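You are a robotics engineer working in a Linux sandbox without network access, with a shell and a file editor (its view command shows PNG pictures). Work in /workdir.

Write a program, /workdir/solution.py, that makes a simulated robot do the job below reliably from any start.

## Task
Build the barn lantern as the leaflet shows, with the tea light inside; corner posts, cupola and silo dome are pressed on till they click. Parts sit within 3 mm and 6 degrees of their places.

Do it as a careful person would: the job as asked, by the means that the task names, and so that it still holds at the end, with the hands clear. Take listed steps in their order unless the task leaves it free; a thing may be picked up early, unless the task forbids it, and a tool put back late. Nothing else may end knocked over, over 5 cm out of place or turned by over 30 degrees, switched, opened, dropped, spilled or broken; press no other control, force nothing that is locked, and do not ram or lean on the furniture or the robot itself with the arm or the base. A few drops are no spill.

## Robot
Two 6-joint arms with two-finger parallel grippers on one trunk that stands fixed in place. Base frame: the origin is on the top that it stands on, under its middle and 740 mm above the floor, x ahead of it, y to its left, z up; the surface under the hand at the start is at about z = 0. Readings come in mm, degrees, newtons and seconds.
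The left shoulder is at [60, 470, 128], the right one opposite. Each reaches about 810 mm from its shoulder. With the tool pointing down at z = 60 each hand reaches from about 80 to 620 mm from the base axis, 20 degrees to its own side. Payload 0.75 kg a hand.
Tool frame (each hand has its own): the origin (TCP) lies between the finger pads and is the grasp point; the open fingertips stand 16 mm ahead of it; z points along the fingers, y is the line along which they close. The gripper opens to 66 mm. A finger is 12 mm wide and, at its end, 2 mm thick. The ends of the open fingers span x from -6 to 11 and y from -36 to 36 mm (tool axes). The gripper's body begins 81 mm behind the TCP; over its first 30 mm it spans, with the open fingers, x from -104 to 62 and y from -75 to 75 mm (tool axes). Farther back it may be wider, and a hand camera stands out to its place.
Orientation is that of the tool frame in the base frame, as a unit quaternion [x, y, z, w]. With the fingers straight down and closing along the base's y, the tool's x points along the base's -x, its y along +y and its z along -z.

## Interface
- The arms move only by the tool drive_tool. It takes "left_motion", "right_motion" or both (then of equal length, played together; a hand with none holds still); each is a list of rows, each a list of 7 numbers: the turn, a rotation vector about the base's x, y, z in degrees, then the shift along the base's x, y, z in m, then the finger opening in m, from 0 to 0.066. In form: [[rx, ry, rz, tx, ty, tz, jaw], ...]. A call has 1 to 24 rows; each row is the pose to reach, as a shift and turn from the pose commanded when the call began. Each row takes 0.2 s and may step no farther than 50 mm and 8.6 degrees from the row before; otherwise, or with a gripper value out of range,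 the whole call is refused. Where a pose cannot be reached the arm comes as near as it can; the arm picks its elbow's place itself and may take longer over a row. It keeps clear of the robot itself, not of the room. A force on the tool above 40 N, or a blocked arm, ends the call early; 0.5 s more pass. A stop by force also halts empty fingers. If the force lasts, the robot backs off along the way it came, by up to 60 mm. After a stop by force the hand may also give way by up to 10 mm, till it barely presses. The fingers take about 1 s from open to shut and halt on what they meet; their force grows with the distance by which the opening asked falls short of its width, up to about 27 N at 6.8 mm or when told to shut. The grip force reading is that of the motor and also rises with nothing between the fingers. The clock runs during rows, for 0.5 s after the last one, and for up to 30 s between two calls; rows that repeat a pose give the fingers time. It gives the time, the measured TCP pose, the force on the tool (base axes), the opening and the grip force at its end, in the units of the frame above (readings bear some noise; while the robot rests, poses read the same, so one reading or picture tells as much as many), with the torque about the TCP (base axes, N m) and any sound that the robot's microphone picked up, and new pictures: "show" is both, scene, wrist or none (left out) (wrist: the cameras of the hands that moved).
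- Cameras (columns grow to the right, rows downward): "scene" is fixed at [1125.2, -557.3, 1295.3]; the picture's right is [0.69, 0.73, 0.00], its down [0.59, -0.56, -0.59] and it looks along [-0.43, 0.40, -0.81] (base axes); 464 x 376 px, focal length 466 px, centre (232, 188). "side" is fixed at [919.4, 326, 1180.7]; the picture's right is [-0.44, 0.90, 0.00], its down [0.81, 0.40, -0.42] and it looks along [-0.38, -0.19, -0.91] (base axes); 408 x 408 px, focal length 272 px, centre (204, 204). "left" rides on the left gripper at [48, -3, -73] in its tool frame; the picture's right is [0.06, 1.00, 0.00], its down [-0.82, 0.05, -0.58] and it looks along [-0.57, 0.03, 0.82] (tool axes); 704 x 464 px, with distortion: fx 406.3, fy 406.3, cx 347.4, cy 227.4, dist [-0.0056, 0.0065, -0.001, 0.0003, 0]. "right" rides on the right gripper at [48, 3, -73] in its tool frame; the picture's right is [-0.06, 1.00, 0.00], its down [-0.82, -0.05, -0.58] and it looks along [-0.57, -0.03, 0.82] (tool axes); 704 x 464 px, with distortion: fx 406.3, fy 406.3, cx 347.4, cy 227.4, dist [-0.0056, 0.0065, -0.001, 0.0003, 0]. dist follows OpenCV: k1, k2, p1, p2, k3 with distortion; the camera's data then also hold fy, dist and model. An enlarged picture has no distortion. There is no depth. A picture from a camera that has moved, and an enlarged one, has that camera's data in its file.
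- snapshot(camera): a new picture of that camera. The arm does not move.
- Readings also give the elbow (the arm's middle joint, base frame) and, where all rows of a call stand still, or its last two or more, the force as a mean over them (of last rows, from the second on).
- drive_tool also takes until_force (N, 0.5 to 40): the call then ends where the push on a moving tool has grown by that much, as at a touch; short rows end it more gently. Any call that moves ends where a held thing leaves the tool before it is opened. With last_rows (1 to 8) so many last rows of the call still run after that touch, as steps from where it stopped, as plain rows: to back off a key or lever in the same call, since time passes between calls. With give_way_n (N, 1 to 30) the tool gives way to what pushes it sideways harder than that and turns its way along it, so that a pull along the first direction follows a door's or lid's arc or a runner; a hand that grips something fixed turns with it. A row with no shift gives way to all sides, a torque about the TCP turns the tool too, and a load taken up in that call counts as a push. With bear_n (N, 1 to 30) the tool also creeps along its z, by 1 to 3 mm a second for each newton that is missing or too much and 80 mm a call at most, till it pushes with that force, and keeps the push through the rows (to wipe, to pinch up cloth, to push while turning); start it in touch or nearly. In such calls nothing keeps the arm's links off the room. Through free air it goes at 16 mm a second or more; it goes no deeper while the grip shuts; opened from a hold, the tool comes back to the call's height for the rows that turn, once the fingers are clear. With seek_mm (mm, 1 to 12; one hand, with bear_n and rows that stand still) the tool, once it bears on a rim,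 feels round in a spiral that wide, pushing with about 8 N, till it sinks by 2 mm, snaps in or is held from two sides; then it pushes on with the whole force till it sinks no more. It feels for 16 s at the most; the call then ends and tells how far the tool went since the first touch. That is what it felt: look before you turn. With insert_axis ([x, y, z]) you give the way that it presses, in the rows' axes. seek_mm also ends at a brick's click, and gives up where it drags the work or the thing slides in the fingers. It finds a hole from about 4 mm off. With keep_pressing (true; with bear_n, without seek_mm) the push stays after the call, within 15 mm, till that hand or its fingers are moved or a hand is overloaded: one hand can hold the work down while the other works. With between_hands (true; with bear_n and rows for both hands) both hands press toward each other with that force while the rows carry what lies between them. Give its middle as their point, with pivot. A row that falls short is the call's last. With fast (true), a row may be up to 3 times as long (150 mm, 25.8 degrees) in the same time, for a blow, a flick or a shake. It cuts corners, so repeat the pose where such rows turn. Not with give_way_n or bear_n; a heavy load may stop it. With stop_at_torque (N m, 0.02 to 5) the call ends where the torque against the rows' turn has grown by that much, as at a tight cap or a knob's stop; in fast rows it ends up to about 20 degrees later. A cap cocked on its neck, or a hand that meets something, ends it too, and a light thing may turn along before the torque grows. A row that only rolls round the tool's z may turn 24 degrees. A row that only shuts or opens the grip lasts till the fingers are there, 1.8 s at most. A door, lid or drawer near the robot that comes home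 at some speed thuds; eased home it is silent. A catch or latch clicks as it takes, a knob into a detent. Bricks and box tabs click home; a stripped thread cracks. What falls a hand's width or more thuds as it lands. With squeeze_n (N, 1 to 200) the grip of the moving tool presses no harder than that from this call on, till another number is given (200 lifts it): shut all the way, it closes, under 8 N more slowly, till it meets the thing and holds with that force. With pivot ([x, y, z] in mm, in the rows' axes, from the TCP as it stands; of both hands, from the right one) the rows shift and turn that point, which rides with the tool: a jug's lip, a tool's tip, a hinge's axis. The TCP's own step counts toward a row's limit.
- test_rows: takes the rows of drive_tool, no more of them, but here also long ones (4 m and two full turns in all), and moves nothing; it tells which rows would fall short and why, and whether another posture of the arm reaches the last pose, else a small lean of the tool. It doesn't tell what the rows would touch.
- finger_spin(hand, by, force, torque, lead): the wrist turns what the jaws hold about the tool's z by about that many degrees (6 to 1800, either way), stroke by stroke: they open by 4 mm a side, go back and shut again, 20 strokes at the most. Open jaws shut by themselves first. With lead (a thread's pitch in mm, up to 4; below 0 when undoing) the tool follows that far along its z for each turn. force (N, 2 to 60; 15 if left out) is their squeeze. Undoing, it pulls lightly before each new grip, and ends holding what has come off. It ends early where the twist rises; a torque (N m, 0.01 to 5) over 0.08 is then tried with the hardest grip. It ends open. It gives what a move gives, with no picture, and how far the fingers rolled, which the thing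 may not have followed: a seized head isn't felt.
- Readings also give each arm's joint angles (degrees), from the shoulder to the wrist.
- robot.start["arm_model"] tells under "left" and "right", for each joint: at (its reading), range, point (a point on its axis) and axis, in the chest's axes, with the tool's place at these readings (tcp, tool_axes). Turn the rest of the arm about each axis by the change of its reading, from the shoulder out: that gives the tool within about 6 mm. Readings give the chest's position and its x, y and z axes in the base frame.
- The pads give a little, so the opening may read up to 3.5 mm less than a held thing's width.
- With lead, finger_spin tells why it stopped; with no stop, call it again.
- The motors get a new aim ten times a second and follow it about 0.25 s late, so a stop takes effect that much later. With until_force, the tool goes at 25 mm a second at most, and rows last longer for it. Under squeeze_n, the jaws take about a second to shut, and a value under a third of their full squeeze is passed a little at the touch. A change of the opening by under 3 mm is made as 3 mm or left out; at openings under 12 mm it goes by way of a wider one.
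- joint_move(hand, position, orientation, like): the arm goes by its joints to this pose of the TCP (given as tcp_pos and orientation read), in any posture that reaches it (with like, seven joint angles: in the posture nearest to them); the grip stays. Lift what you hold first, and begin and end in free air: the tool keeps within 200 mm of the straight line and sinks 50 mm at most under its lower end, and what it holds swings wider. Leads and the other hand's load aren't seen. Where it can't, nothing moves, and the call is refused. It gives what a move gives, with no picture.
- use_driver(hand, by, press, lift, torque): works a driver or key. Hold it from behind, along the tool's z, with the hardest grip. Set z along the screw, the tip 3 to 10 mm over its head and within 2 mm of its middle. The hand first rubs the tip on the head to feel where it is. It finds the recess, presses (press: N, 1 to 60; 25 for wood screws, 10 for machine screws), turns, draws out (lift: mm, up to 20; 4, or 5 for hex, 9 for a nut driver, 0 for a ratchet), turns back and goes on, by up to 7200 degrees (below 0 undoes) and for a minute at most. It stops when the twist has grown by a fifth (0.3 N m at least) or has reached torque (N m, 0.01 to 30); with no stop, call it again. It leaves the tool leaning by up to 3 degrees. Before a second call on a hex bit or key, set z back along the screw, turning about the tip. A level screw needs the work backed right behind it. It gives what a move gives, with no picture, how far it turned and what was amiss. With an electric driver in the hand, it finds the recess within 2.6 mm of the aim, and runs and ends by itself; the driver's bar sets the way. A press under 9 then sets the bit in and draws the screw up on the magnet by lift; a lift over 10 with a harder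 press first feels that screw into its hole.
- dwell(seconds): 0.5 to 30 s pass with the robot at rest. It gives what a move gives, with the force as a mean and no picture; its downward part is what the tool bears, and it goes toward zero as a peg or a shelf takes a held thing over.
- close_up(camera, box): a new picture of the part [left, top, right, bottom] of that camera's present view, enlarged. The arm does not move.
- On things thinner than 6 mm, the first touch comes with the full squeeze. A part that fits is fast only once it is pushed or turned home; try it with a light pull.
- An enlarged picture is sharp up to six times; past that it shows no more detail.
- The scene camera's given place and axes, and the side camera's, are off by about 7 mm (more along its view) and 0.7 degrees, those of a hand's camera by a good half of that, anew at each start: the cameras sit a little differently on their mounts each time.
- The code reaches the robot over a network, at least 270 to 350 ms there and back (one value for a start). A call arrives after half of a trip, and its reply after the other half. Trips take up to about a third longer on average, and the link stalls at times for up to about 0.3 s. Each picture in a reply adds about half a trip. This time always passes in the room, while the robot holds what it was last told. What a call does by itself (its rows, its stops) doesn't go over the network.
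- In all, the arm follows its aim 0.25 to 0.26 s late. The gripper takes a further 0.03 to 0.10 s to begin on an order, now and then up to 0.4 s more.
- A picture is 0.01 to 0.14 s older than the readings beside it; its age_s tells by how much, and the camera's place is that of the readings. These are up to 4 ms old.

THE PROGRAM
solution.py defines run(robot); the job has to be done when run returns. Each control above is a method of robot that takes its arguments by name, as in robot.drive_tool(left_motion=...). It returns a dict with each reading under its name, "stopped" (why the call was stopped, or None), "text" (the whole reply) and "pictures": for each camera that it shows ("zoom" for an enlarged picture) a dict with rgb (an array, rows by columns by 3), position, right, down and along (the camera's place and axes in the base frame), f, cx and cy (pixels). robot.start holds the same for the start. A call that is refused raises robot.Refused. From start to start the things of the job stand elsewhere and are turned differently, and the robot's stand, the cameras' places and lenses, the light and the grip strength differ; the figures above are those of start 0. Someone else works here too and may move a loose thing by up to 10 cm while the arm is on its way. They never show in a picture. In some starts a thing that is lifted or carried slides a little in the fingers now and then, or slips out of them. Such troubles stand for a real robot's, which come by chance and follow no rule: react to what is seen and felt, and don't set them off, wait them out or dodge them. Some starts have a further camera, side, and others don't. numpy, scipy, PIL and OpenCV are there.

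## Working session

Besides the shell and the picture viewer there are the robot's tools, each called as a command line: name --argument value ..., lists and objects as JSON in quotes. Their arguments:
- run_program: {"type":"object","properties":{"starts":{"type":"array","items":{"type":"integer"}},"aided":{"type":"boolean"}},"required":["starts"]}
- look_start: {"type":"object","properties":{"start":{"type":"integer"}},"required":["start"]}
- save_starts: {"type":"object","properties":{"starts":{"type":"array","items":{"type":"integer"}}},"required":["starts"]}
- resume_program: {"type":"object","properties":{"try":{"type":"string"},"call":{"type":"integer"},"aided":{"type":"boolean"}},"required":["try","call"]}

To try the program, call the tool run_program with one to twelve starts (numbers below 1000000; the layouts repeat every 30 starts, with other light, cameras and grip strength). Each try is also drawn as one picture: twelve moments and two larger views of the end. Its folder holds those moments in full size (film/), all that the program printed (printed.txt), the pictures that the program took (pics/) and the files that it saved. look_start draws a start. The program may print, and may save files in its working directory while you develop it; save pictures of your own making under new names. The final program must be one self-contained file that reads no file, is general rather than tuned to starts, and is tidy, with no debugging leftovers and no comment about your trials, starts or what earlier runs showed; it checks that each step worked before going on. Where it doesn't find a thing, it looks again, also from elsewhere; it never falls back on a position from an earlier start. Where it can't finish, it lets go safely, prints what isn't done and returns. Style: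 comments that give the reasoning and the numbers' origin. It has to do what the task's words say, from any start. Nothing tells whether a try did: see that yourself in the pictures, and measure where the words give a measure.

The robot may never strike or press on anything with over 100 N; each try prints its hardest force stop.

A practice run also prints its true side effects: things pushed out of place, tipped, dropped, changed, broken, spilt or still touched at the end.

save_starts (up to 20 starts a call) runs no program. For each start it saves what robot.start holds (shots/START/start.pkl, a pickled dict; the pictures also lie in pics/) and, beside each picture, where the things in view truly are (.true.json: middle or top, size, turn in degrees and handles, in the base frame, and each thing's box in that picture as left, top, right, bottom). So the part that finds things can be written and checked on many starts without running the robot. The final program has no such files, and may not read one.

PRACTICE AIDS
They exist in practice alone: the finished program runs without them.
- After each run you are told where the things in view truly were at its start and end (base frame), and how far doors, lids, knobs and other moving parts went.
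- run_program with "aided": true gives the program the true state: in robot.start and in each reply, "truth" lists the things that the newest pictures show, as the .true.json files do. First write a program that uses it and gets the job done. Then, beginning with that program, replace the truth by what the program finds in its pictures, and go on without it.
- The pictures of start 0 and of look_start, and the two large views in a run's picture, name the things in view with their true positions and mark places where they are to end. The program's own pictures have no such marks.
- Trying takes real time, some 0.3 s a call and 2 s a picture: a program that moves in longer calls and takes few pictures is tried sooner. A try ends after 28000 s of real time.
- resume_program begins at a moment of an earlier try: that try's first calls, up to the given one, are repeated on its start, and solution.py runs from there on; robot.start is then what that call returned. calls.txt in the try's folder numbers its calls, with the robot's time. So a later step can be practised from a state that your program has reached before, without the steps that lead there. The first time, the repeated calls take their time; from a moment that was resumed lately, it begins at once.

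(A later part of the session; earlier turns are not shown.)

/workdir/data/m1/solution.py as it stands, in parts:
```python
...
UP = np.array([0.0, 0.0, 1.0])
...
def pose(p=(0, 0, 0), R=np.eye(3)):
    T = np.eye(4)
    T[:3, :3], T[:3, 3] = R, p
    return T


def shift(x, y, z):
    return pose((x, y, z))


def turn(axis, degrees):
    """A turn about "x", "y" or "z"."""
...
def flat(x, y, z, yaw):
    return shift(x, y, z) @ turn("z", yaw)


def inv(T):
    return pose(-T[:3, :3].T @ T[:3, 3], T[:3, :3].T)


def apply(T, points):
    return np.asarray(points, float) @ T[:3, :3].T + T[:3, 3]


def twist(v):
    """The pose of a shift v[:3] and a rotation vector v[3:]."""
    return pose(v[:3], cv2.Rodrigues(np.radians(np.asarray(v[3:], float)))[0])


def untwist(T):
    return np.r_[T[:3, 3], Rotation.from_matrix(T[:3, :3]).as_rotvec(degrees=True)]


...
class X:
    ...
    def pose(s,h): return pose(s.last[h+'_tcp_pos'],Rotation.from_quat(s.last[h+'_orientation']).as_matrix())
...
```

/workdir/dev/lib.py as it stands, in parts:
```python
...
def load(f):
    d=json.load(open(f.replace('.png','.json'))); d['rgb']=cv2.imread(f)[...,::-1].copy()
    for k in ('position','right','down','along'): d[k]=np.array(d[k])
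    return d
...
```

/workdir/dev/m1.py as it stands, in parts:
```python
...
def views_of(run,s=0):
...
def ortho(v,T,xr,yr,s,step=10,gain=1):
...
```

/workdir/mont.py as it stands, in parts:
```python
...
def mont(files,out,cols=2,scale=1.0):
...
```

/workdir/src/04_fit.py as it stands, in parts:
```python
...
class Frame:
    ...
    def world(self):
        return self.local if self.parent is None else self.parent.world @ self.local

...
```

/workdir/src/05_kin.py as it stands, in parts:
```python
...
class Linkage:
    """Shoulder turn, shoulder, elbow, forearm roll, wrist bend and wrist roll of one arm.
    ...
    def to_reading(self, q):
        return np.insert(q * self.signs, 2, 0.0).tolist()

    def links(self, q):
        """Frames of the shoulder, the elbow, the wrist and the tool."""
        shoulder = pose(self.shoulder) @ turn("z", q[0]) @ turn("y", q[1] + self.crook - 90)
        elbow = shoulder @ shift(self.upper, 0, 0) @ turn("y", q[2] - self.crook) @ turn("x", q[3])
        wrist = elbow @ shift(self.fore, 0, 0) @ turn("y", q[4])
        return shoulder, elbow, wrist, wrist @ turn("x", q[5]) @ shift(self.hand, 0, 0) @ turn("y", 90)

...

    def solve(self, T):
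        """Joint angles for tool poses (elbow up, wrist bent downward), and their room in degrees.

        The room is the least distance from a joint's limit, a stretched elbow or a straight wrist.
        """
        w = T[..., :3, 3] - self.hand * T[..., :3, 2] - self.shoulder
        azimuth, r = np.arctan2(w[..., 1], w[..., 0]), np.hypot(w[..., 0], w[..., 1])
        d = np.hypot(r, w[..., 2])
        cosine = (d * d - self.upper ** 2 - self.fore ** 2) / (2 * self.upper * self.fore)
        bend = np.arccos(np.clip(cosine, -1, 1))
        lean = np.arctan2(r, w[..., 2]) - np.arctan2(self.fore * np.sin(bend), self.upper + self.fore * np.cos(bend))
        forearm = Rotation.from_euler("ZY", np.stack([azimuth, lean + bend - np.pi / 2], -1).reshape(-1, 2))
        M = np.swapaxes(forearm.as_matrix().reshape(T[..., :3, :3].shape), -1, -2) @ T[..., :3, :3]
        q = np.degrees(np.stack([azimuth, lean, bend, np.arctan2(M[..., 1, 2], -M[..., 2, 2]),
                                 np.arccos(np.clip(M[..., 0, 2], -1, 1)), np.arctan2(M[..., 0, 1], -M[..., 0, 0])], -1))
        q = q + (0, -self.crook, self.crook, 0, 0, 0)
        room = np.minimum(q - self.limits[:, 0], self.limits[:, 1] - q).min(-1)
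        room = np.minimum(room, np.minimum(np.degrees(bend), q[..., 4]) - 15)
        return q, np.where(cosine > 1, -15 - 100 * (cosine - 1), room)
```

```bash
cd /workdir; python3 - <<'E'
s=open('src/05_kin.py').read()
s=s.replace('''    def solve(self, T):''','''    def torques(self, q, force=(0, 0, 0), at=(0, 0, 0)):
        """Joint torques in N m from the arm's weight, and from a force at a point of the tool."""
        shoulder, elbow, wrist, tool = self.links(q)
        axes = np.array([UP, shoulder[:3, 1], shoulder[:3, 1], elbow[:3, 0], wrist[:3, 1], wrist[:3, 0]])
        pivots = np.repeat([shoulder[:3, 3], elbow[:3, 3], wrist[:3, 3]], 2, axis=0)
        loads = [(elbow[:3, 3], -6 * UP, 2), (wrist[:3, 3], -3 * UP, 3), (apply(wrist, (70, 0, 0)), -5.4 * UP, 6),
                 (apply(tool, at), force, 6)]
        return sum((np.arange(6) < n) * (np.cross(p - pivots, f) * axes).sum(1) for p, f, n in loads) / 1000

    def solve(self, T):''')
open('src/05_kin.py','w').write(s)
E
cat > src/06_arm.py <<'E'


class Arm:
    """Moves one arm to true poses, although its joints are soft, stick and are read with offsets."""
    GIVE = np.array([1.33, 0.216, 0.252, 1.3, 1.0, 2.0])  # degrees by which a joint yields to 1 N m
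    STICK = np.array([0.3, 0.18, 0.1, 0.08, 0.05, 0.3])   # degrees by which it trails when unloaded
    RUB = 0.45                                            # its friction grows by this share of the load

    def __init__(self, robot, name):
        self.robot, self.name = robot, name
        self.link = Linkage(robot.start["arm_model"][name], np.array(robot.start["chest position"]))
        self.offsets, self.root = np.zeros(6), np.zeros(3)
        self.learnt = np.zeros((3, 6))  # the lag beyond the model, for each way a joint can go
        self.read(robot.start)
        self.jaw = min(self.gap, 66.0)
        self.aim = self.link.tool(self.q - self.lag(self.q, np.zeros(6, int)))
        self.aim_known = False

    def read(self, reply):
        get = lambda key: reply[self.name + "_" + key]
        self.reading = pose(get("tcp_pos"), Rotation.from_quat(get("orientation")).as_matrix())
        self.q = self.link.solve(self.reading)[0]
        self.gap, self.force = get("finger_gap"), np.array(get("contact_force"))
        self.reply = reply

    def place(self, q):
        return pose(self.root) @ self.link.tool(q + self.offsets)

    @property
    def tool(self):
        return self.place(self.q)

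    def solve(self, T):
        q, room = self.link.solve(pose(-self.root) @ T)
        return q - self.offsets, room

    def lag(self, q, way, force=(0, 0, 0), at=(0, 0, 0)):
        """How far the joints rest off their aim after going that way (1, -1, or 0 to stay put)."""
        sag = self.GIVE * self.link.torques(q, force, at)
        return sag - way * (self.STICK + self.RUB * np.abs(sag)) + self.learnt[way, np.arange(6)]

    def play(self, aims, **options):
        """Sends joint aims as rows, with more rows in between where a step is too long."""
        poses, before = [], self.link.solve(self.aim)[0]
        for q in aims:
            step = untwist(inv(self.link.tool(before)) @ self.link.tool(q))
            n = int(max(np.linalg.norm(step[:3]) / 40, np.linalg.norm(step[3:]) / 7.5)) + 1
            poses += [self.link.tool(x) for x in np.linspace(before, q, n + 1)[1:]]
            before = q
        self.heard = ""
        for i in range(0, len(poses), 24):
            rows = [[*untwist(T @ inv(self.aim))[3:], *(T - self.aim)[:3, 3] / 1000, self.jaw / 1000]
                    for T in poses[i:i + 24]]
            self.read(self.robot.drive_tool(**{self.name + "_motion": np.array(rows).tolist()}, **options))
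            self.aim = poses[i:i + 24][-1]
            self.heard += self.reply["text"]
            if self.reply["stopped"]:
                self.aim, self.aim_known = self.link.tool(self.q - self.lag(self.q, np.zeros(6, int))), False
                return False
        return True

    def find_aim(self):
        """Rows count from the last aim, which isn't told; a joint move sets it outright."""
        self.read(self.robot.joint_move(hand=self.name, position=self.aim[:3, 3].tolist(),
                                        orientation=Rotation.from_matrix(self.aim[:3, :3]).as_quat().tolist(),
                                        like=self.link.to_reading(self.q)))
        self.aim_known = True

    def follow(self, path, still=0.03, **options):
        """Leads the joints along a path, each aimed ahead by as much as it will trail."""
        aims, before = [], self.q
        for q in path:
            way = (np.sign(q - before) * (np.abs(q - before) > still)).astype(int)
            aims.append(q - self.lag(q, way))
            before = np.where(way != 0, q, before)
        self.way = way
        return self.play(aims, **options)

    def straight(self, T, step=8.0, **options):
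        start = self.tool
        v = untwist(inv(start) @ T)
        n = int(max(np.linalg.norm(v[:3]) / step, np.linalg.norm(v[3:]) / 5)) + 1
        return self.follow([self.solve(start @ twist(v * (i + 1) / n))[0] for i in range(n)], **options)

    def settle(self, T, at=(0, 0, 12), within=0.5, tries=6):
        """Corrects until the tool's point is that near its place. Only for free air: it learns the lag."""
        goal = self.solve(T)[0]
        for _ in range(tries):
            self.learnt[self.way, np.arange(6)] += np.clip(0.5 * (self.q - goal), -0.2, 0.2) * (self.way != 0)
            miss = (apply(self.tool, at) - apply(T, at)) * (1, 1, 0.5)
            if np.linalg.norm(miss) < within:
                break
            self.follow([goal])

    def fingers(self, jaw, **options):
        self.jaw = float(np.clip(jaw, 0, 66))
        return self.follow([self.q], **options)
E
cat > dev/rec.py <<'E'
import pickle,time
np.set_printoptions(precision=2,suppress=True,linewidth=200)
class Rec:
    """robot wrapper that logs every reply"""
    def __init__(s,r): s.r=r; s.start=r.start; s.Refused=r.Refused; s.log=[]; s.tag=None; s.cam={}; s.add('start',r.start,{})
    def add(s,what,r,k):
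        d={a:b for a,b in r.items() if a!='pictures'}; d['pics']={c:{a:b for a,b in p.items() if a!='rgb'} for c,p in (r.get('pictures') or {}).items()}
        s.cam.update(r.get('pictures') or {})
        d.update(what=what,n=len(s.log),args=k,tag=s.tag,cam=k.get('camera'),wall=time.time()); s.log.append(d)
        if r.get('stopped'): print('STOP',len(s.log)-1,r['stopped'])
        return r
    def __getattr__(s,n): return lambda **k: s.add(n,getattr(s.r,n)(**k),k)
    def save(s): pickle.dump(s.log,open('log.pkl','wb'))
E
cat > dev/x2.py <<'E'
def toolT(p,az,tilt,roll=0): return pose(p)@turn('z',az)@turn('y',180-tilt)@turn('z',roll)
PAD=shift(-3,0,-11)
MOUNT=shift(48,0,-73)@turn('y',-35)
def viewT(target,dist,az,elev,roll=0,up=12): return pose(target)@turn('z',az)@turn('y',90+elev)@turn('z',roll)@shift(0,0,-dist)@turn('y',-up)@inv(MOUNT)
def go(a,T):
    q,room=a.solve(T); assert room>-5,(room,q); n=int(max(abs(q-a.q)/[3,3,4,6,6,6]))+1
    a.follow(list(np.linspace(a.q,q,n+1)[1:]))
def fine(a,T,step=8,**k): a.straight(T,step); a.settle(T,**k)
def truth(name,r=None): return sorted([t for t in (r or R.start)['truth'] if t['name']==name],key=lambda t:t['centre'][1])
def zoomat(a,P,half):
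    C=a.tool@MOUNT@turn('z',90); v=apply(inv(C),P); u=347+406*v[0]/v[2]; w=227+406*v[1]/v[2]; hh=min(half*406/v[2],232); hw=hh*704/464
    u=np.clip(u,hw,704-hw); w=np.clip(w,hh,464-hh); return R.close_up(camera=a.name,box=[int(b) for b in (u-hw,w-hh,u+hw,w+hh)])
def run(robot):
    global R,A,B
    R=Rec(robot); A,B=Arm(R,'right'),Arm(R,'left')
    A.offsets,A.root=np.array([1.58,-.05,.38,-4.25,-.86,-2.11]),np.array([2,1.6,0]); B.offsets,B.root=np.array([.82,-.09,.05,-1.65,.61,.5]),np.array([.1,-.6,-.2])
    try:
        for a,sg in ((A,-1),(B,1)): a.straight(shift(0,0,90)@a.tool,30); go(a,toolT([330,sg*520,300],0,0)); a.find_aim()
        main()
    finally: R.save()
E
cat > dev/e7.py <<'E'
def main():
    A.fingers(0)
    for p,az,tilt in (([400,-520,2],0,0),([420,-150,2],40,40),([380,-540,2],-85,35)):
        T=toolT(p,az,tilt)@shift(-3,0,-18)
        go(A,shift(0,0,190)@T); fine(A,shift(0,0,4)@T,15); q=A.solve(shift(0,0,-2)@T)[0]; print('posture',q); F0=A.force
        way=np.sign(q-A.q).astype(int)
        for F in ([0,0,0],[0,0,5],[0,0,10],[0,0,15],[0,0,20],[4,0,20],[-4,0,20],[0,4,20],[0,-4,20],[0,0,20],[0,0,10],[0,0,0]):
            R.tag=('press',F); aim=q-A.lag(q,way*(F[2]==0),np.array(F,float),(3,0,16))
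            A.play(list(np.linspace(A.link.solve(A.aim)[0],aim,3)[1:])+[aim]*3); R.log[-1]['aim']=aim
            print(F,'force',A.force,'tip',apply(A.tool,(3,0,16))-p,'lag',A.q-aim,'tau',A.link.torques(A.q,A.force,(3,0,16)))
        R.tag=None; A.straight(shift(0,0,190)@T,15)
    # base: pinch between the silo recess and the rim
    t=truth('barn yard base')[0]; Bs=flat(*t['centre'][:2],0,t['yaw']); p=apply(Bs,(62,56,11))
    T=toolT(p,t['yaw']+180,10)@PAD; A.fingers(40)
    go(A,shift(0,0,160)@T); fine(A,shift(0,0,15)@T,15); fine(A,T,3); A.fingers(0); print('gap',A.gap,A.reply['right_grasp_force'],A.force)
    def show():
        print(truth('barn yard base',R.snapshot(camera='scene')),A.force,A.gap,untwist(A.tool@inv(T))[3:],A.tool[:3,3]-T[:3,3])
    show(); A.straight(shift(-30,0,0)@T,5); show(); A.straight(shift(-60,0,0)@T,5); show()
    c=np.array(t['centre'])-[60,0,0]; T2=pose(c)@turn('z',-35)@pose(-c)@shift(-60,0,0)@T
    A.straight(T2,5); show(); A.straight(shift(0,0,30)@T2,5); show(); R.close_up(camera='scene',box=[150,150,270,247]); A.straight(T2,5); A.fingers(40); A.straight(shift(0,0,150)@A.tool,15); show()
E
cat src/0[156]*.py dev/rec.py dev/x2.py dev/e7.py > solution.py
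```

```text
(no output)
```

run_program --starts '[0]' --aided true

```text
start 0: the program ran to its end; ended at 169 s after 90 calls; force stops 0; side effects: none; picture: runs/011_start0/film.png
truly, at the start (base frame, mm): barn yard base middle [508.0, -4.0, 7.0], turned -146.0 degrees; led tea light middle [560.0, -379.0, 27.0], turned 129.0 degrees; barn side wall middle [524.0, -236.0, 40.0], turned 102.0 degrees; barn side wall middle [556.0, 210.0, 40.0], turned 85.0 degrees; barn door wall middle [510.0, -368.0, 60.0], turned 102.0 degrees; barn rear wall middle [527.0, 339.0, 60.0], turned 85.0 degrees; barn roof middle [408.0, -307.0, 43.0], turned 15.0 degrees; fish weather vane middle [267.0, 270.0, 15.0], turned 72.0 degrees; barn silo middle [482.0, 319.0, 58.0], turned -81.0 degrees; picket fence middle [481.0, 211.0, 28.0], turned 85.0 degrees; barn corner post middle [625.0, -379.0, 45.0], turned 102.0 degrees; barn corner post middle [639.0, 364.0, 45.0], turned 85.0 degrees; barn corner post middle [614.0, -325.0, 45.0], turned 102.0 degrees; barn corner post middle [635.0, 309.0, 45.0], turned 85.0 degrees; barn cupola middle [363.0, 321.0, 14.0], turned 133.0 degrees; silo dome middle [652.0, 208.0, 20.0], turned -89.0 degrees
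truly, at the end (base frame, mm): barn yard base middle [443.0, -4.0, 7.0], turned -179.0 degrees; led tea light middle [560.0, -379.0, 27.0], turned 129.0 degrees; barn side wall middle [524.0, -236.0, 40.0], turned 102.0 degrees; barn side wall middle [556.0, 210.0, 40.0], turned 85.0 degrees; barn door wall middle [510.0, -368.0, 60.0], turned 102.0 degrees; barn rear wall middle [527.0, 339.0, 60.0], turned 85.0 degrees; barn roof middle [408.0, -307.0, 43.0], turned 15.0 degrees; fish weather vane middle [267.0, 270.0, 15.0], turned 72.0 degrees; barn silo middle [482.0, 319.0, 58.0], turned -81.0 degrees; picket fence middle [481.0, 211.0, 28.0], turned 85.0 degrees; barn corner post middle [625.0, -379.0, 45.0], turned 102.0 degrees; barn corner post middle [639.0, 364.0, 45.0], turned 85.0 degrees; barn corner post middle [614.0, -325.0, 45.0], turned 102.0 degrees; barn corner post middle [635.0, 309.0, 45.0], turned 85.0 degrees; barn cupola middle [363.0, 321.0, 14.0], turned 133.0 degrees; silo dome middle [652.0, 208.0, 20.0], turned -89.0 degrees
g [-0.25 -0.59 -0.08 -1.39  0.15 -0.3 ] tau [-0.16 -1.03 -1.51 -1.15  0.63  0.01]
[0, 0, 20] force [ 1.4 -2.7 17.2] tip [ 1.47  1.09 -0.04] lag [-0.25 -0.89 -0.29 -1.88  0.48 -0.29] tau [-0.74 -1.96 -1.92 -1.58  1.09  0.01]
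[4, 0, 20] force [ 3.1 -2.6 17.6] tip [1.47 0.99 0.05] lag [ 0.08 -1.04 -0.71 -2.33 -0.24 -0.06] tau [-0.58 -2.3  -2.7  -1.77  0.8   0.01]
[-4, 0, 20] force [-7.1 -1.5 18.9] tip [ 1.43  1.11 -0.08] lag [-0.77 -0.87  0.13 -1.11  1.01 -0.35] tau [-0.98 -1.4   1.17 -0.7   2.53 -0.02]
[0, 4, 20] force [ 1.5  5.1 19.3] tip [ 1.48  1.04 -0.13] lag [ 1.1  -1.08 -0.34 -0.8  -0.28 -0.39] tau [ 1.69 -2.74 -2.77 -0.8   0.32  0.01]
[0, -4, 20] force [-0.7 -8.1 22.3] tip [ 1.33  1.04 -0.01] lag [-2.12 -1.09 -0.15 -2.17  0.6  -0.13] tau [-2.56 -3.14 -1.73 -2.37  2.35  0.  ]
[0, 0, 20] force [-0.7 -2.4 18.8] tip [ 1.43  1.05 -0.11] lag [-0.48 -1.07 -0.22 -1.56  0.16 -0.12] tau [-0.79 -2.19 -1.39 -1.44  1.5  -0.  ]
[0, 0, 10] force [-2.1 -1.1  7.3] tip [1.38 1.09 0.1 ] lag [-0.47 -0.39  0.09 -0.45 -0.35 -0.3 ] tau [-0.49  1.41  1.21 -0.32  0.85 -0.01]
[0, 0, 0] force [-2.6 -1.6  4.4] tip [1.25 1.21 0.25] lag [-0.51 -0.16  0.31  0.18 -0.57 -0.95] tau [-0.68  2.36  1.96 -0.11  0.8  -0.01]
gap 23.8 26.9 [-6.7 -5.1 -0.2]
[{'name': 'barn yard base', 'centre': [505.0, -4.0, 7.0], 'size': [196.0, 136.0, 14.0], 'yaw': -145.0, 'tilt': 0, 'foot_top_z': [0.0, 15.0]}] [-6.7 -5.1 -0.2] 23.8 [ 0.06  0.6  -0.24] [-1.43  0.06  1.18]
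[{'name': 'barn yard base', 'centre': [483.0, -9.0, 7.0], 'size': [196.0, 136.0, 14.0], 'yaw': -146.0, 'tilt': 0, 'foot_top_z': [0.0, 15.0]}] [ 7.2  3.5 -1.2] 23.8 [-0.04 -0.56 -0.78] [-24.29  -4.76   1.26]
[{'name': 'barn yard base', 'centre': [453.0, -8.0, 7.0], 'size': [196.0, 136.0, 14.0], 'yaw': -146.0, 'tilt': 0, 'foot_top_z': [0.0, 15.0]}] [11.8  7.2  0.1] 23.8 [ 0.23 -0.32 -0.89] [-54.45  -4.14   1.01]
[{'name': 'barn yard base', 'centre': [447.0, -6.0, 7.0], 'size': [196.0, 136.0, 14.0], 'yaw': -179.0, 'tilt': 0, 'foot_top_z': [0.0, 15.0]}] [-6.9 -9.8 -0.2] 23.8 [ -0.21  -0.34 -35.1 ] [-101.62   21.87    0.51]
[{'name': 'barn yard base', 'centre': [442.0, -4.0, 32.0], 'size': [196.0, 136.0, 14.0], 'yaw': -179.0, 'tilt': 1, 'foot_top_z': [23.0, 40.0]}] [ 1.5  1.6 -7.5] 23.8 [ -0.83   0.58 -35.08] [-106.69   23.38   25.1 ]
[{'name': 'barn yard base', 'centre': [443.0, -4.0, 7.0], 'size': [196.0, 136.0, 14.0], 'yaw': -179.0, 'tilt': 0, 'foot_top_z': [0.0, 15.0]}] [-8.5 -9.1 -4. ] 39.6 [ -0.2    0.8  -35.14] [-106.73   24.01  148.66]
```

```bash
cd /workdir; head -32 runs/011_start0/printed.txt; python3 - <<'E'
import pickle
L=pickle.load(open('runs/011_start0/log.pkl','rb')); print(L[-1]['wall']-L[0]['wall'])
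print([len(e['args'].get('right_motion',[])) for e in L])
E
```

```text
posture [-10.2   11.   118.83   4.25  50.69  -6.51]
[0, 0, 0] force [ 0.7 -1.5  3.3] tip [-0.19 -0.79 -0.34] lag [-0.39  0.16  0.19 -0.03 -0.16 -0.14] tau [-0.47  2.35  0.79 -0.21 -0.21 -0.  ]
[0, 0, 5] force [-1.5 -0.3  1. ] tip [-1.32 -0.63 -0.75] lag [-0.13  0.42  0.37  0.02  0.02  0.25] tau [-0.17  3.44  2.28 -0.11  0.3  -0.  ]
[0, 0, 10] force [-2.4  0.6  2.3] tip [-3.21 -0.44 -2.9 ] lag [-0.08  0.44  0.06 -0.05  0.37  0.15] tau [0.08 3.15 2.41 0.01 0.54 0.  ]
[0, 0, 15] force [-1.2  1.   6.7] tip [-2.65 -0.28 -3.41] lag [-0.07  0.09 -0.13  0.07  0.05  0.  ] tau [0.28 1.51 0.99 0.16 0.34 0.  ]
[0, 0, 20] force [-0.2 -0.6 10.2] tip [-2.65 -0.37 -3.51] lag [-0.08 -0.27 -0.41  0.13  0.06 -0.01] tau [-0.21  0.16 -0.31 -0.03  0.08 -0.  ]
[4, 0, 20] force [10.  -0.4 10.4] tip [-2.61 -0.4  -3.49] lag [ 0.24 -0.38 -0.8   0.18 -0.8   0.15] tau [ 0.35 -1.19 -4.46  0.38 -2.05  0.  ]
[-4, 0, 20] force [-6.6 -0.5 10.3] tip [-2.75 -0.27 -3.51] lag [-0.33 -0.18  0.02 -0.07  0.9  -0.  ] tau [-0.49  0.94  2.26 -0.25  1.43 -0.  ]
[0, 4, 20] force [ 1.6  6.9 12.8] tip [-2.52 -0.24 -3.62] lag [ 1.73 -0.28 -0.26  1.01  0.1  -0.  ] tau [ 2.4  -0.78 -1.07  1.29  0.08  0.02]
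[0, -4, 20] force [ 0.9 -7.6 10.9] tip [-2.82 -0.36 -3.52] lag [-1.9  -0.37 -0.35 -0.7  -0.28 -0.19] tau [-2.51 -0.38 -1.42 -1.13 -0.48 -0.02]
[0, 0, 20] force [ 0.6 -1.3 11.7] tip [-2.72 -0.41 -3.49] lag [-0.02 -0.29 -0.38 -0.02  0.04  0.03] tau [-0.41 -0.46 -1.01 -0.1  -0.11 -0.  ]
[0, 0, 10] force [ 3.2 -1.2  3.4] tip [-2.75 -0.28 -3.51] lag [-0.07  0.45  0.18  0.01  0.01 -0.12] tau [-0.25  2.03 -0.22 -0.06 -0.71 -0.  ]
[0, 0, 0] force [-0.5 -1.5  1.6] tip [-2.71 -0.31 -3.39] lag [-0.3   0.62  0.27 -0.17  0.1  -0.31] tau [-0.53  3.1   1.65 -0.27  0.04 -0.  ]
posture [ 40.7   17.37 121.74 -64.22   2.43  72.32]
[0, 0, 0] force [-2.3 -1.3  6.5] tip [-1.34 -1.2   1.51] lag [ -0.72  -0.1    0.06  22.68   0.03 -23.32] tau [ 0.23  1.21  0.76 -0.   -0.2   0.  ]
[0, 0, 5] force [-3.1 -0.5  5.6] tip [-0.95 -1.29  1.7 ] lag [ -0.26  -0.02   0.08  21.08  -0.42 -21.91] tau [ 0.77  1.65  1.09  0.01 -0.27  0.  ]
[0, 0, 10] force [-0.5  2.4  7.7] tip [-0.83 -1.21  1.82] lag [ -0.24  -0.54  -0.32  17.09  -0.71 -17.86] tau [ 1.04  0.16 -1.13 -0.01 -1.01  0.01]
[0, 0, 15] force [-2.8  1.6  9.6] tip [-0.9  -1.2   1.68] lag [ -0.22  -1.04  -0.73  15.48  -0.96 -16.16] tau [ 1.45 -0.47 -0.87  0.   -1.04  0.01]
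[0, 0, 20] force [-4.1  1.6 11.8] tip [-0.83 -1.23  1.66] lag [ -0.2   -1.55  -1.11   9.92  -1.23 -10.42] tau [ 1.84 -1.4  -1.22 -0.   -1.23  0.01]
[4, 0, 20] force [ 0.3 -1.2 10.8] tip [-0.73 -1.29  1.76] lag [ -1.81  -1.64  -1.48  13.78  -0.82 -14.19] tau [-0.53 -1.11 -1.48 -0.04 -0.5  -0.  ]
[-4, 0, 20] force [-12.4   0.3  16.6] tip [-0.92 -1.14  1.6 ] lag [ 1.48 -1.46 -0.8   7.37 -1.45 -8.03] tau [ 3.91 -2.81 -0.01  0.04 -1.66  0.02]
[0, 4, 20] force [-7.5  6.7 14.8] tip [-0.85 -1.14  1.5 ] lag [ 1.87 -1.59 -1.36  3.35 -1.85 -4.05] tau [ 4.76 -2.93 -2.51  0.02 -2.56  0.03]
[0, -4, 20] force [-3.  -6.7 13. ] tip [-0.88 -1.26  1.87] lag [ -2.09  -1.52  -0.87   9.89  -0.26 -10.4 ] tau [-1.55 -1.41  0.18 -0.04  0.38 -0.01]
[0, 0, 20] force [-5.4  1.9 13.1] tip [-0.86 -1.27  1.68] lag [ -0.12  -1.56  -1.15  10.24  -1.03 -10.69] tau [ 2.35 -1.92 -1.34  0.01 -1.43  0.02]
[0, 0, 10] force [-6.5 -3.2 10.4] tip [-1.03 -1.16  1.64] lag [-0.11 -0.53 -0.29  9.03 -0.53 -9.43] tau [ 0.81 -0.11  1.19  0.01 -0.25  0.  ]
[0, 0, 0] force [-4.4 -3.4  7. ] tip [-0.9  -1.19  1.88] lag [ -0.71  -0.11   0.06  15.98   0.03 -16.71] tau [0.1  1.33 1.75 0.01 0.14 0.  ]
posture [  7.7   11.62 128.08 -41.4   53.97 128.89]
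[0, 0, 0] force [2.2 0.3 5.3] tip [1.53 1.13 0.28] lag [-0.44 -0.12  0.35 -0.06 -0.58 -0.51] tau [ 0.25  1.44 -0.26 -0.45 -0.17  0.01]
[0, 0, 5] force [2.  0.  3.5] tip [1.51 1.16 0.11] lag [-0.09  0.15  0.35 -0.67 -0.38 -0.25] tau [ 0.14  2.01  0.16 -0.33 -0.23  0.01]
[0, 0, 10] force [ 2.5 -0.5  7. ] tip [1.46 1.1  0.1 ] lag [-0.12 -0.09 -0.   -0.97  0.13 -0.38] tau [ 0.03  0.91 -0.64 -0.7  -0.02  0.01]
[0, 0, 15] force [ 1.6 -0.9 13.9] tip [1.47 1.08 0.06] lag [-0.25 -0.59 -0.08 -1.39  0.15 -0.3 ] tau [-0.16 -1.03 -1.51 -1.15  0.63  0.01]
[0, 0, 20] force [ 1.4 -2.7 17.2] tip [ 1.47  1.09 -0.04] lag [-0.25 -0.89 -0.29 -1.88  0.48 -0.29] tau [-0.74 -1.96 -1.92 -1.58  1.09  0.01]
148.46430659294128
[0, 4, 22, 0, 0, 0, 0, 1, 5, 13, 1, 5, 5, 5, 5, 5, 5, 5, 5, 5, 5, 5, 5, 14, 18, 13, 1, 1, 1, 5, 5, 5, 5, 5, 5, 5, 5, 5, 5, 5, 5, 13, 24, 4, 13, 1, 1, 1, 1, 1, 1, 5, 5, 5, 5, 5, 5, 5, 5, 5, 5, 5, 5, 13, 1, 20, 10, 1, 1, 5, 1, 1, 1, 1, 1, 1, 1, 0, 6, 0, 8, 0, 12, 0, 6, 0, 0, 6, 1, 11, 0]
```

```bash
cd /workdir; sed -i 's/np.array(\[1.33, 0.216, 0.252, 1.3, 1.0, 2.0\])/np.array([0.8, 0.216, 0.252, 1.1, 0.7, 2.0]) /' src/06_arm.py
cat > dev/e8.py <<'E'
def safe(a,q): return all(p[0]>350 or p[2]>340 or abs(p[1])>340 for p in [T[:3,3] for T in a.link.links(q)[1:]])
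def present(a,b,G,c,half,dirs):
    """G: part in tool; c: point of the part; dirs: elevations of the camera in the part's frame"""
    rng=np.random.default_rng(0); sg=1 if a is B else -1
    for el in dirs:
        best=None
        for i in range(6000):
            T=toolT([470,sg*70,350],sg*rng.uniform(-90,20),rng.uniform(20,100),rng.uniform(-120,120)); q,room=a.solve(T)
            if room<3 or abs(q[3])>95 or not safe(a,q): continue
            P=T@G; p=apply(P,c); az=rng.uniform(0,6.3); d=P[:3,:3]@[np.cos(az)*np.cos(np.radians(el)),np.sin(az)*np.cos(np.radians(el)),np.sin(np.radians(el))]
            if abs(d@T[:3,1])>.6 or abs(d@T[:3,1])<.25 or d[1]*sg>-.5: continue
            V=viewT(p,230,np.degrees(np.arctan2(-d[1],-d[0])),np.degrees(np.arcsin(d[2])),0,10); r,room=b.solve(V)
            if room<3 or abs(r[3])>95 or not safe(b,r) or V[2,3]<200: continue
            cost=abs(q-a.q).max()+abs(r-b.q).max()
            if best is None or cost<best[0]: best=(cost,T,V,p)
        if best is None: print('no view',el); continue
        _,T,V,p=best
        if abs(b.tool[1,3])<300: b.follow([b.q+[-sg*18,0,0,0,0,0]])
        go(a,T); qv=b.solve(V)[0]; go(b,b.place(qv+[-sg*18,0,0,0,0,0])); go(b,V); R.tag=('show',name,el,G); zoomat(b,apply(a.tool@G,c),half); R.tag=None
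    b.follow([b.q+[-sg*30,0,0,0,0,0]])
def show(nm,a,P,T,gap,c,half,dirs):
    global name; name=nm
    b=B if a is A else A; T=T@PAD; a.jaw=gap; q=a.solve(shift(0,0,45)@T)[0]; hi=a.place(q+[0,-25,10,0,10,0])
    go(a,hi); go(a,shift(0,0,45)@T); fine(a,shift(0,0,25)@T); fine(a,T,5); a.fingers(0); print(nm,'gap',a.gap,a.reply[a.name+'_grasp_force'],untwist(inv(T)@a.tool))
    G=inv(T)@P; a.straight(shift(0,0,45)@T,4); go(a,hi); R.tag=('own',nm,0,G); R.snapshot(camera=a.name); R.tag=None
    present(a,b,G,c,half,dirs)
    go(a,hi); go(a,shift(0,0,45)@T); fine(a,shift(0,0,20)@T); a.straight(T,3); print('back',untwist(inv(T)@a.tool),a.force); a.fingers(gap); a.straight(shift(0,0,45)@T); go(a,hi)
def main():
    def F(n,i=0,z=8): t=truth(n)[i]; return flat(*t['centre'][:2],z,t['yaw'])
    P=F('barn corner post',0); show('post',A,P,toolT(apply(P,(0,0,62)),12,25),34,(0,0,10),18,(0,-40))
    P=F('barn side wall',0); show('side',A,P,toolT(apply(P,(0,0,55)),102,0),24,(0,0,15),45,(-15,))
    P=F('barn roof'); show('roof',A,P,toolT(apply(P,(1,0,54)),15,0),44,(0,0,30),75,(0,-50))
    P=flat(561,-378,8,0); show('tea',A,P,toolT(apply(P,(0,0,11)),12,-15),58,(0,0,12),28,(-10,))
    go(A,toolT([330,-420,350],0,0))
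    P=F('silo dome'); show('dome',B,P,toolT(apply(P,(0,0,8)),-24,30),64,(0,0,10),22,(0,-45))
    P=flat(481,319,8,0); show('silo',B,P,toolT(apply(P,(0,0,84)),-5,0),62,(0,0,10),25,(-5,))
    P=F('picket fence'); show('fence',B,P,toolT(apply(P,(0,0,30)),-95,0),24,(0,0,15),28,(-15,))
    P=F('fish weather vane',z=0); show('vane',B,P,toolT(apply(P,(0,0,22)),-108,0),24,(0,0,10),20,(-45,))
    P=flat(368.5,337.8,10.8,-111.6)@turn('y',78); show('cupola',B,P,toolT(apply(P,(0,0,7)),-111.6,-12),46,(0,0,12),20,(-20,-55))
E
cat src/0[156]*.py dev/rec.py dev/x2.py dev/e8.py > solution.py
```

```text
(no output)
```

run_program --starts '[0]' --aided true

```text
start 0: the program ran to its end; ended at 573 s after 303 calls; force stops 0; side effects: none; picture: runs/012_start0/film.png
truly, at the start (base frame, mm): barn yard base middle [508.0, -4.0, 7.0], turned -146.0 degrees; led tea light middle [560.0, -379.0, 27.0], turned 129.0 degrees; barn side wall middle [524.0, -236.0, 40.0], turned 102.0 degrees; barn side wall middle [556.0, 210.0, 40.0], turned 85.0 degrees; barn door wall middle [510.0, -368.0, 60.0], turned 102.0 degrees; barn rear wall middle [527.0, 339.0, 60.0], turned 85.0 degrees; barn roof middle [408.0, -307.0, 43.0], turned 15.0 degrees; fish weather vane middle [267.0, 270.0, 15.0], turned 72.0 degrees; barn silo middle [482.0, 319.0, 58.0], turned -81.0 degrees; picket fence middle [481.0, 211.0, 28.0], turned 85.0 degrees; barn corner post middle [625.0, -379.0, 45.0], turned 102.0 degrees; barn corner post middle [639.0, 364.0, 45.0], turned 85.0 degrees; barn corner post middle [614.0, -325.0, 45.0], turned 102.0 degrees; barn corner post middle [635.0, 309.0, 45.0], turned 85.0 degrees; barn cupola middle [363.0, 321.0, 14.0], turned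 133.0 degrees; silo dome middle [652.0, 208.0, 20.0], turned -89.0 degrees
truly, at the end (base frame, mm): barn yard base middle [508.0, -4.0, 7.0], turned -146.0 degrees; led tea light middle [558.0, -379.0, 27.0], turned 129.0 degrees; barn side wall middle [524.0, -236.0, 40.0], turned 102.0 degrees; barn side wall middle [560.0, 209.0, 40.0], turned 85.0 degrees; barn door wall middle [510.0, -368.0, 60.0], turned 102.0 degrees; barn rear wall middle [530.0, 339.0, 60.0], turned 85.0 degrees; barn roof middle [408.0, -307.0, 43.0], turned 15.0 degrees; fish weather vane middle [267.0, 271.0, 15.0], turned 71.0 degrees; barn silo middle [484.0, 318.0, 58.0], turned -82.0 degrees; picket fence middle [484.0, 207.0, 28.0], turned 85.0 degrees; barn corner post middle [624.0, -378.0, 45.0], turned 101.0 degrees; barn corner post middle [643.0, 362.0, 45.0], turned 85.0 degrees; barn corner post middle [614.0, -325.0, 45.0], turned 102.0 degrees; barn corner post middle [638.0, 308.0, 45.0], turned 85.0 degrees; barn cupola middle [359.0, 323.0, 14.0], turned 122.0 degrees; silo dome middle [655.0, 207.0, 20.0], turned -91.0 degrees
post gap 13.2 27.0 [-0.28  0.36 -0.31 -0.06  0.36  0.17]
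back [-6.23 -0.52 -4.88 -0.18 -0.83  0.07] [ 0.8 -1.1  9.4]
side gap 3.0 26.9 [-0.41 -0.43 -0.07  0.06 -0.03 -0.15]
back [ 0.22 -1.15 -3.33  0.46  0.09  0.02] [0.5 1.1 5.8]
roof gap 23.1 26.5 [-0.21  0.85  0.26  0.04 -0.17 -0.13]
back [-0.43 -0.09 -3.44  0.07 -0.28  0.02] [0.  0.  8.1]
tea gap 35.3 26.8 [-0.58 -0.3   0.47  0.09 -0.37 -0.07]
back [ 0.38 -0.1   0.65  0.04  0.08 -0.05] [0.  0.1 2.5]
dome gap 42.9 26.9 [-3.33 -1.26 -3.56  0.21 -0.08 -0.13]
back [-3.19  1.41 -2.77 -0.16 -0.95  0.22] [ 5.  -2.9 11.3]
silo gap 40.6 27.0 [-0.2  -0.18  1.05 -0.17 -0.11  0.04]
back [ 0.48 -0.45  0.44 -0.16  0.01  0.05] [-1.2  0.4  2.9]
fence gap 3.0 26.5 [ 0.75 -0.28  0.17 -0.01  0.24 -0.04]
back [ -0.35   0.12 -11.34  -0.37  -0.4   -0.  ] [ 0.7 -0.3 16. ]
vane gap 3.0 27.3 [ 0.15 -0.13  0.18  0.09 -0.3   0.3 ]
back [ 0.72 -0.99 -0.01  0.24  0.1  -0.02] [-1.6  0.2  2.1]
cupola gap 24.4 27.2 [ 1.6   3.13 -1.61 -0.54  0.1   0.07]
back [ 0.28  0.08 -4.77  0.09  0.21 -0.  ] [-2.9  1.  18.6]
```

```bash
cd /workdir; cp -r runs/012_start0 data/m2; cat > tmp/t.py <<'E'
exec(open('dev/m1.py').read())
L,V=views_of('data/m2')
print([(i,v.tag[:3]) for i,v in V.items() if v.tag])
mont([v.rgb[::-1,::-1,::-1].copy() for v in V.values() if v.tag and v.tag[0]=='show'],'tmp/a.png',4,.6)
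mont([v.rgb[...,::-1].copy() for v in V.values() if v.tag and v.tag[0]=='own'],'tmp/b.png',3,.6)
E
python3 tmp/t.py
```

```text
[(23, ('own', 'post', 0)), (29, ('show', 'post', 0)), (35, ('show', 'post', -40)), (71, ('own', 'side', 0)), (76, ('show', 'side', -15)), (103, ('own', 'roof', 0)), (108, ('show', 'roof', 0)), (114, ('show', 'roof', -50)), (145, ('own', 'tea', 0)), (150, ('show', 'tea', -10)), (184, ('own', 'dome', 0)), (188, ('show', 'dome', 0)), (194, ('show', 'dome', -45)), (224, ('own', 'silo', 0)), (229, ('show', 'silo', -5)), (256, ('own', 'fence', 0)), (260, ('show', 'fence', -15)), (296, ('own', 'vane', 0)), (300, ('show', 'vane', -45)), (323, ('own', 'cupola', 0)), (328, ('show', 'cupola', -20)), (333, ('show', 'cupola', -55))]
```

View /workdir/tmp/a.png

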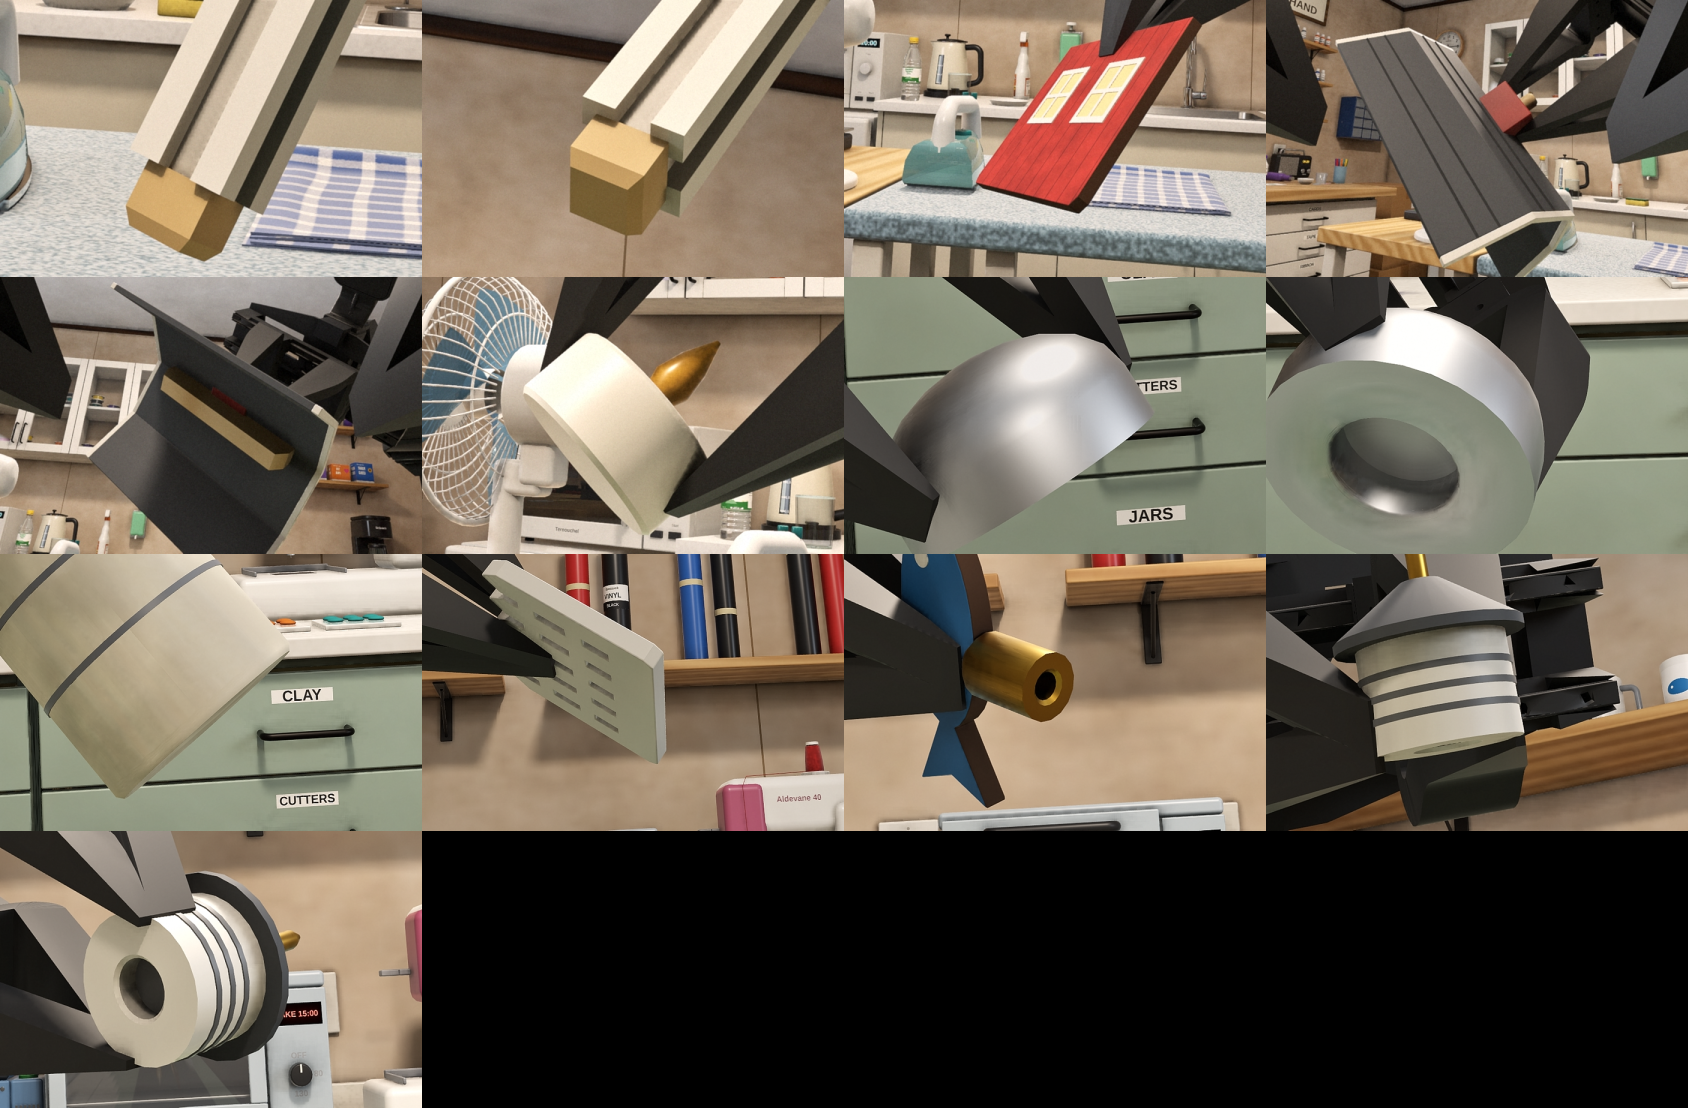

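View /workdir/tmp/b.png

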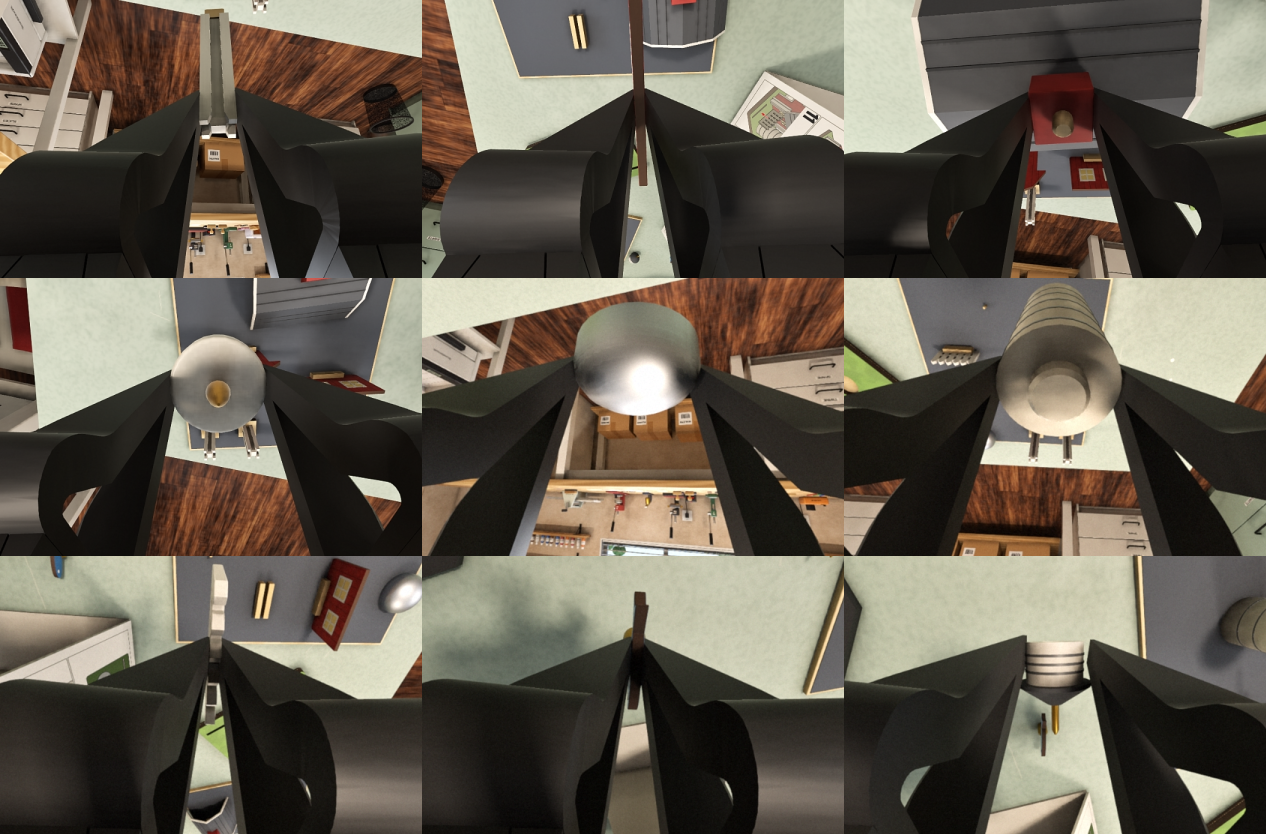

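```bash
cd /workdir; cat > tmp/t.py <<'E'
exec(open('dev/m1.py').read())
L,V=views_of('data/m2')
def P(i): v=V[i]; return v.tools['left' if v.hand=='right' else 'right']@v.tag[3]
def facing(i):
    e=apply(inv(P(i)),V[i].camera.world[:3,3]); print(i,e); return P(i)@turn('z',np.degrees(np.arctan2(e[1],e[0]))+90)@turn('x',90)
def face(i,d,k=None):
    e=apply(inv(P(i)),V[i].camera.world[:3,3]); print(i,e); return P(i)@turn('z',(90*round(np.degrees(np.arctan2(e[1],e[0]))/90) if k is None else k)+90)@turn('x',90)@shift(0,0,d)
ims=[ortho(V[29],face(29,5),(-14,14),(-4,17),20,2),ortho(V[188],facing(188),(-28,28),(-8,34),10,5),ortho(V[150],facing(150),(-28,28),(-4,38),10,5),
ortho(V[114],P(114)@shift(0,0,34),(-60,60),(-50,50),4.3,10,2),ortho(V[328],facing(328),(-21,21),(-6,26),13.2,5),ortho(V[300],P(300),(-14,14),(-10,11),20,2),
ortho(V[333],P(333),(-14,14),(-10,11),20,2),ortho(V[194],P(194),(-28,28),(-21,21),10,5),ortho(V[260],face(260,2),(-35,35),(-8,44),8,5)]
mont(ims,'tmp/a.png',3,1)
E
python3 tmp/t.py
```

```text
29 [  99.04 -198.85   11.66]
188 [199.77 123.48  17.13]
150 [190.93 114.04 -21.75]
328 [199.84 -81.18 -59.26]
260 [-210.88   66.15  -43.87]
```

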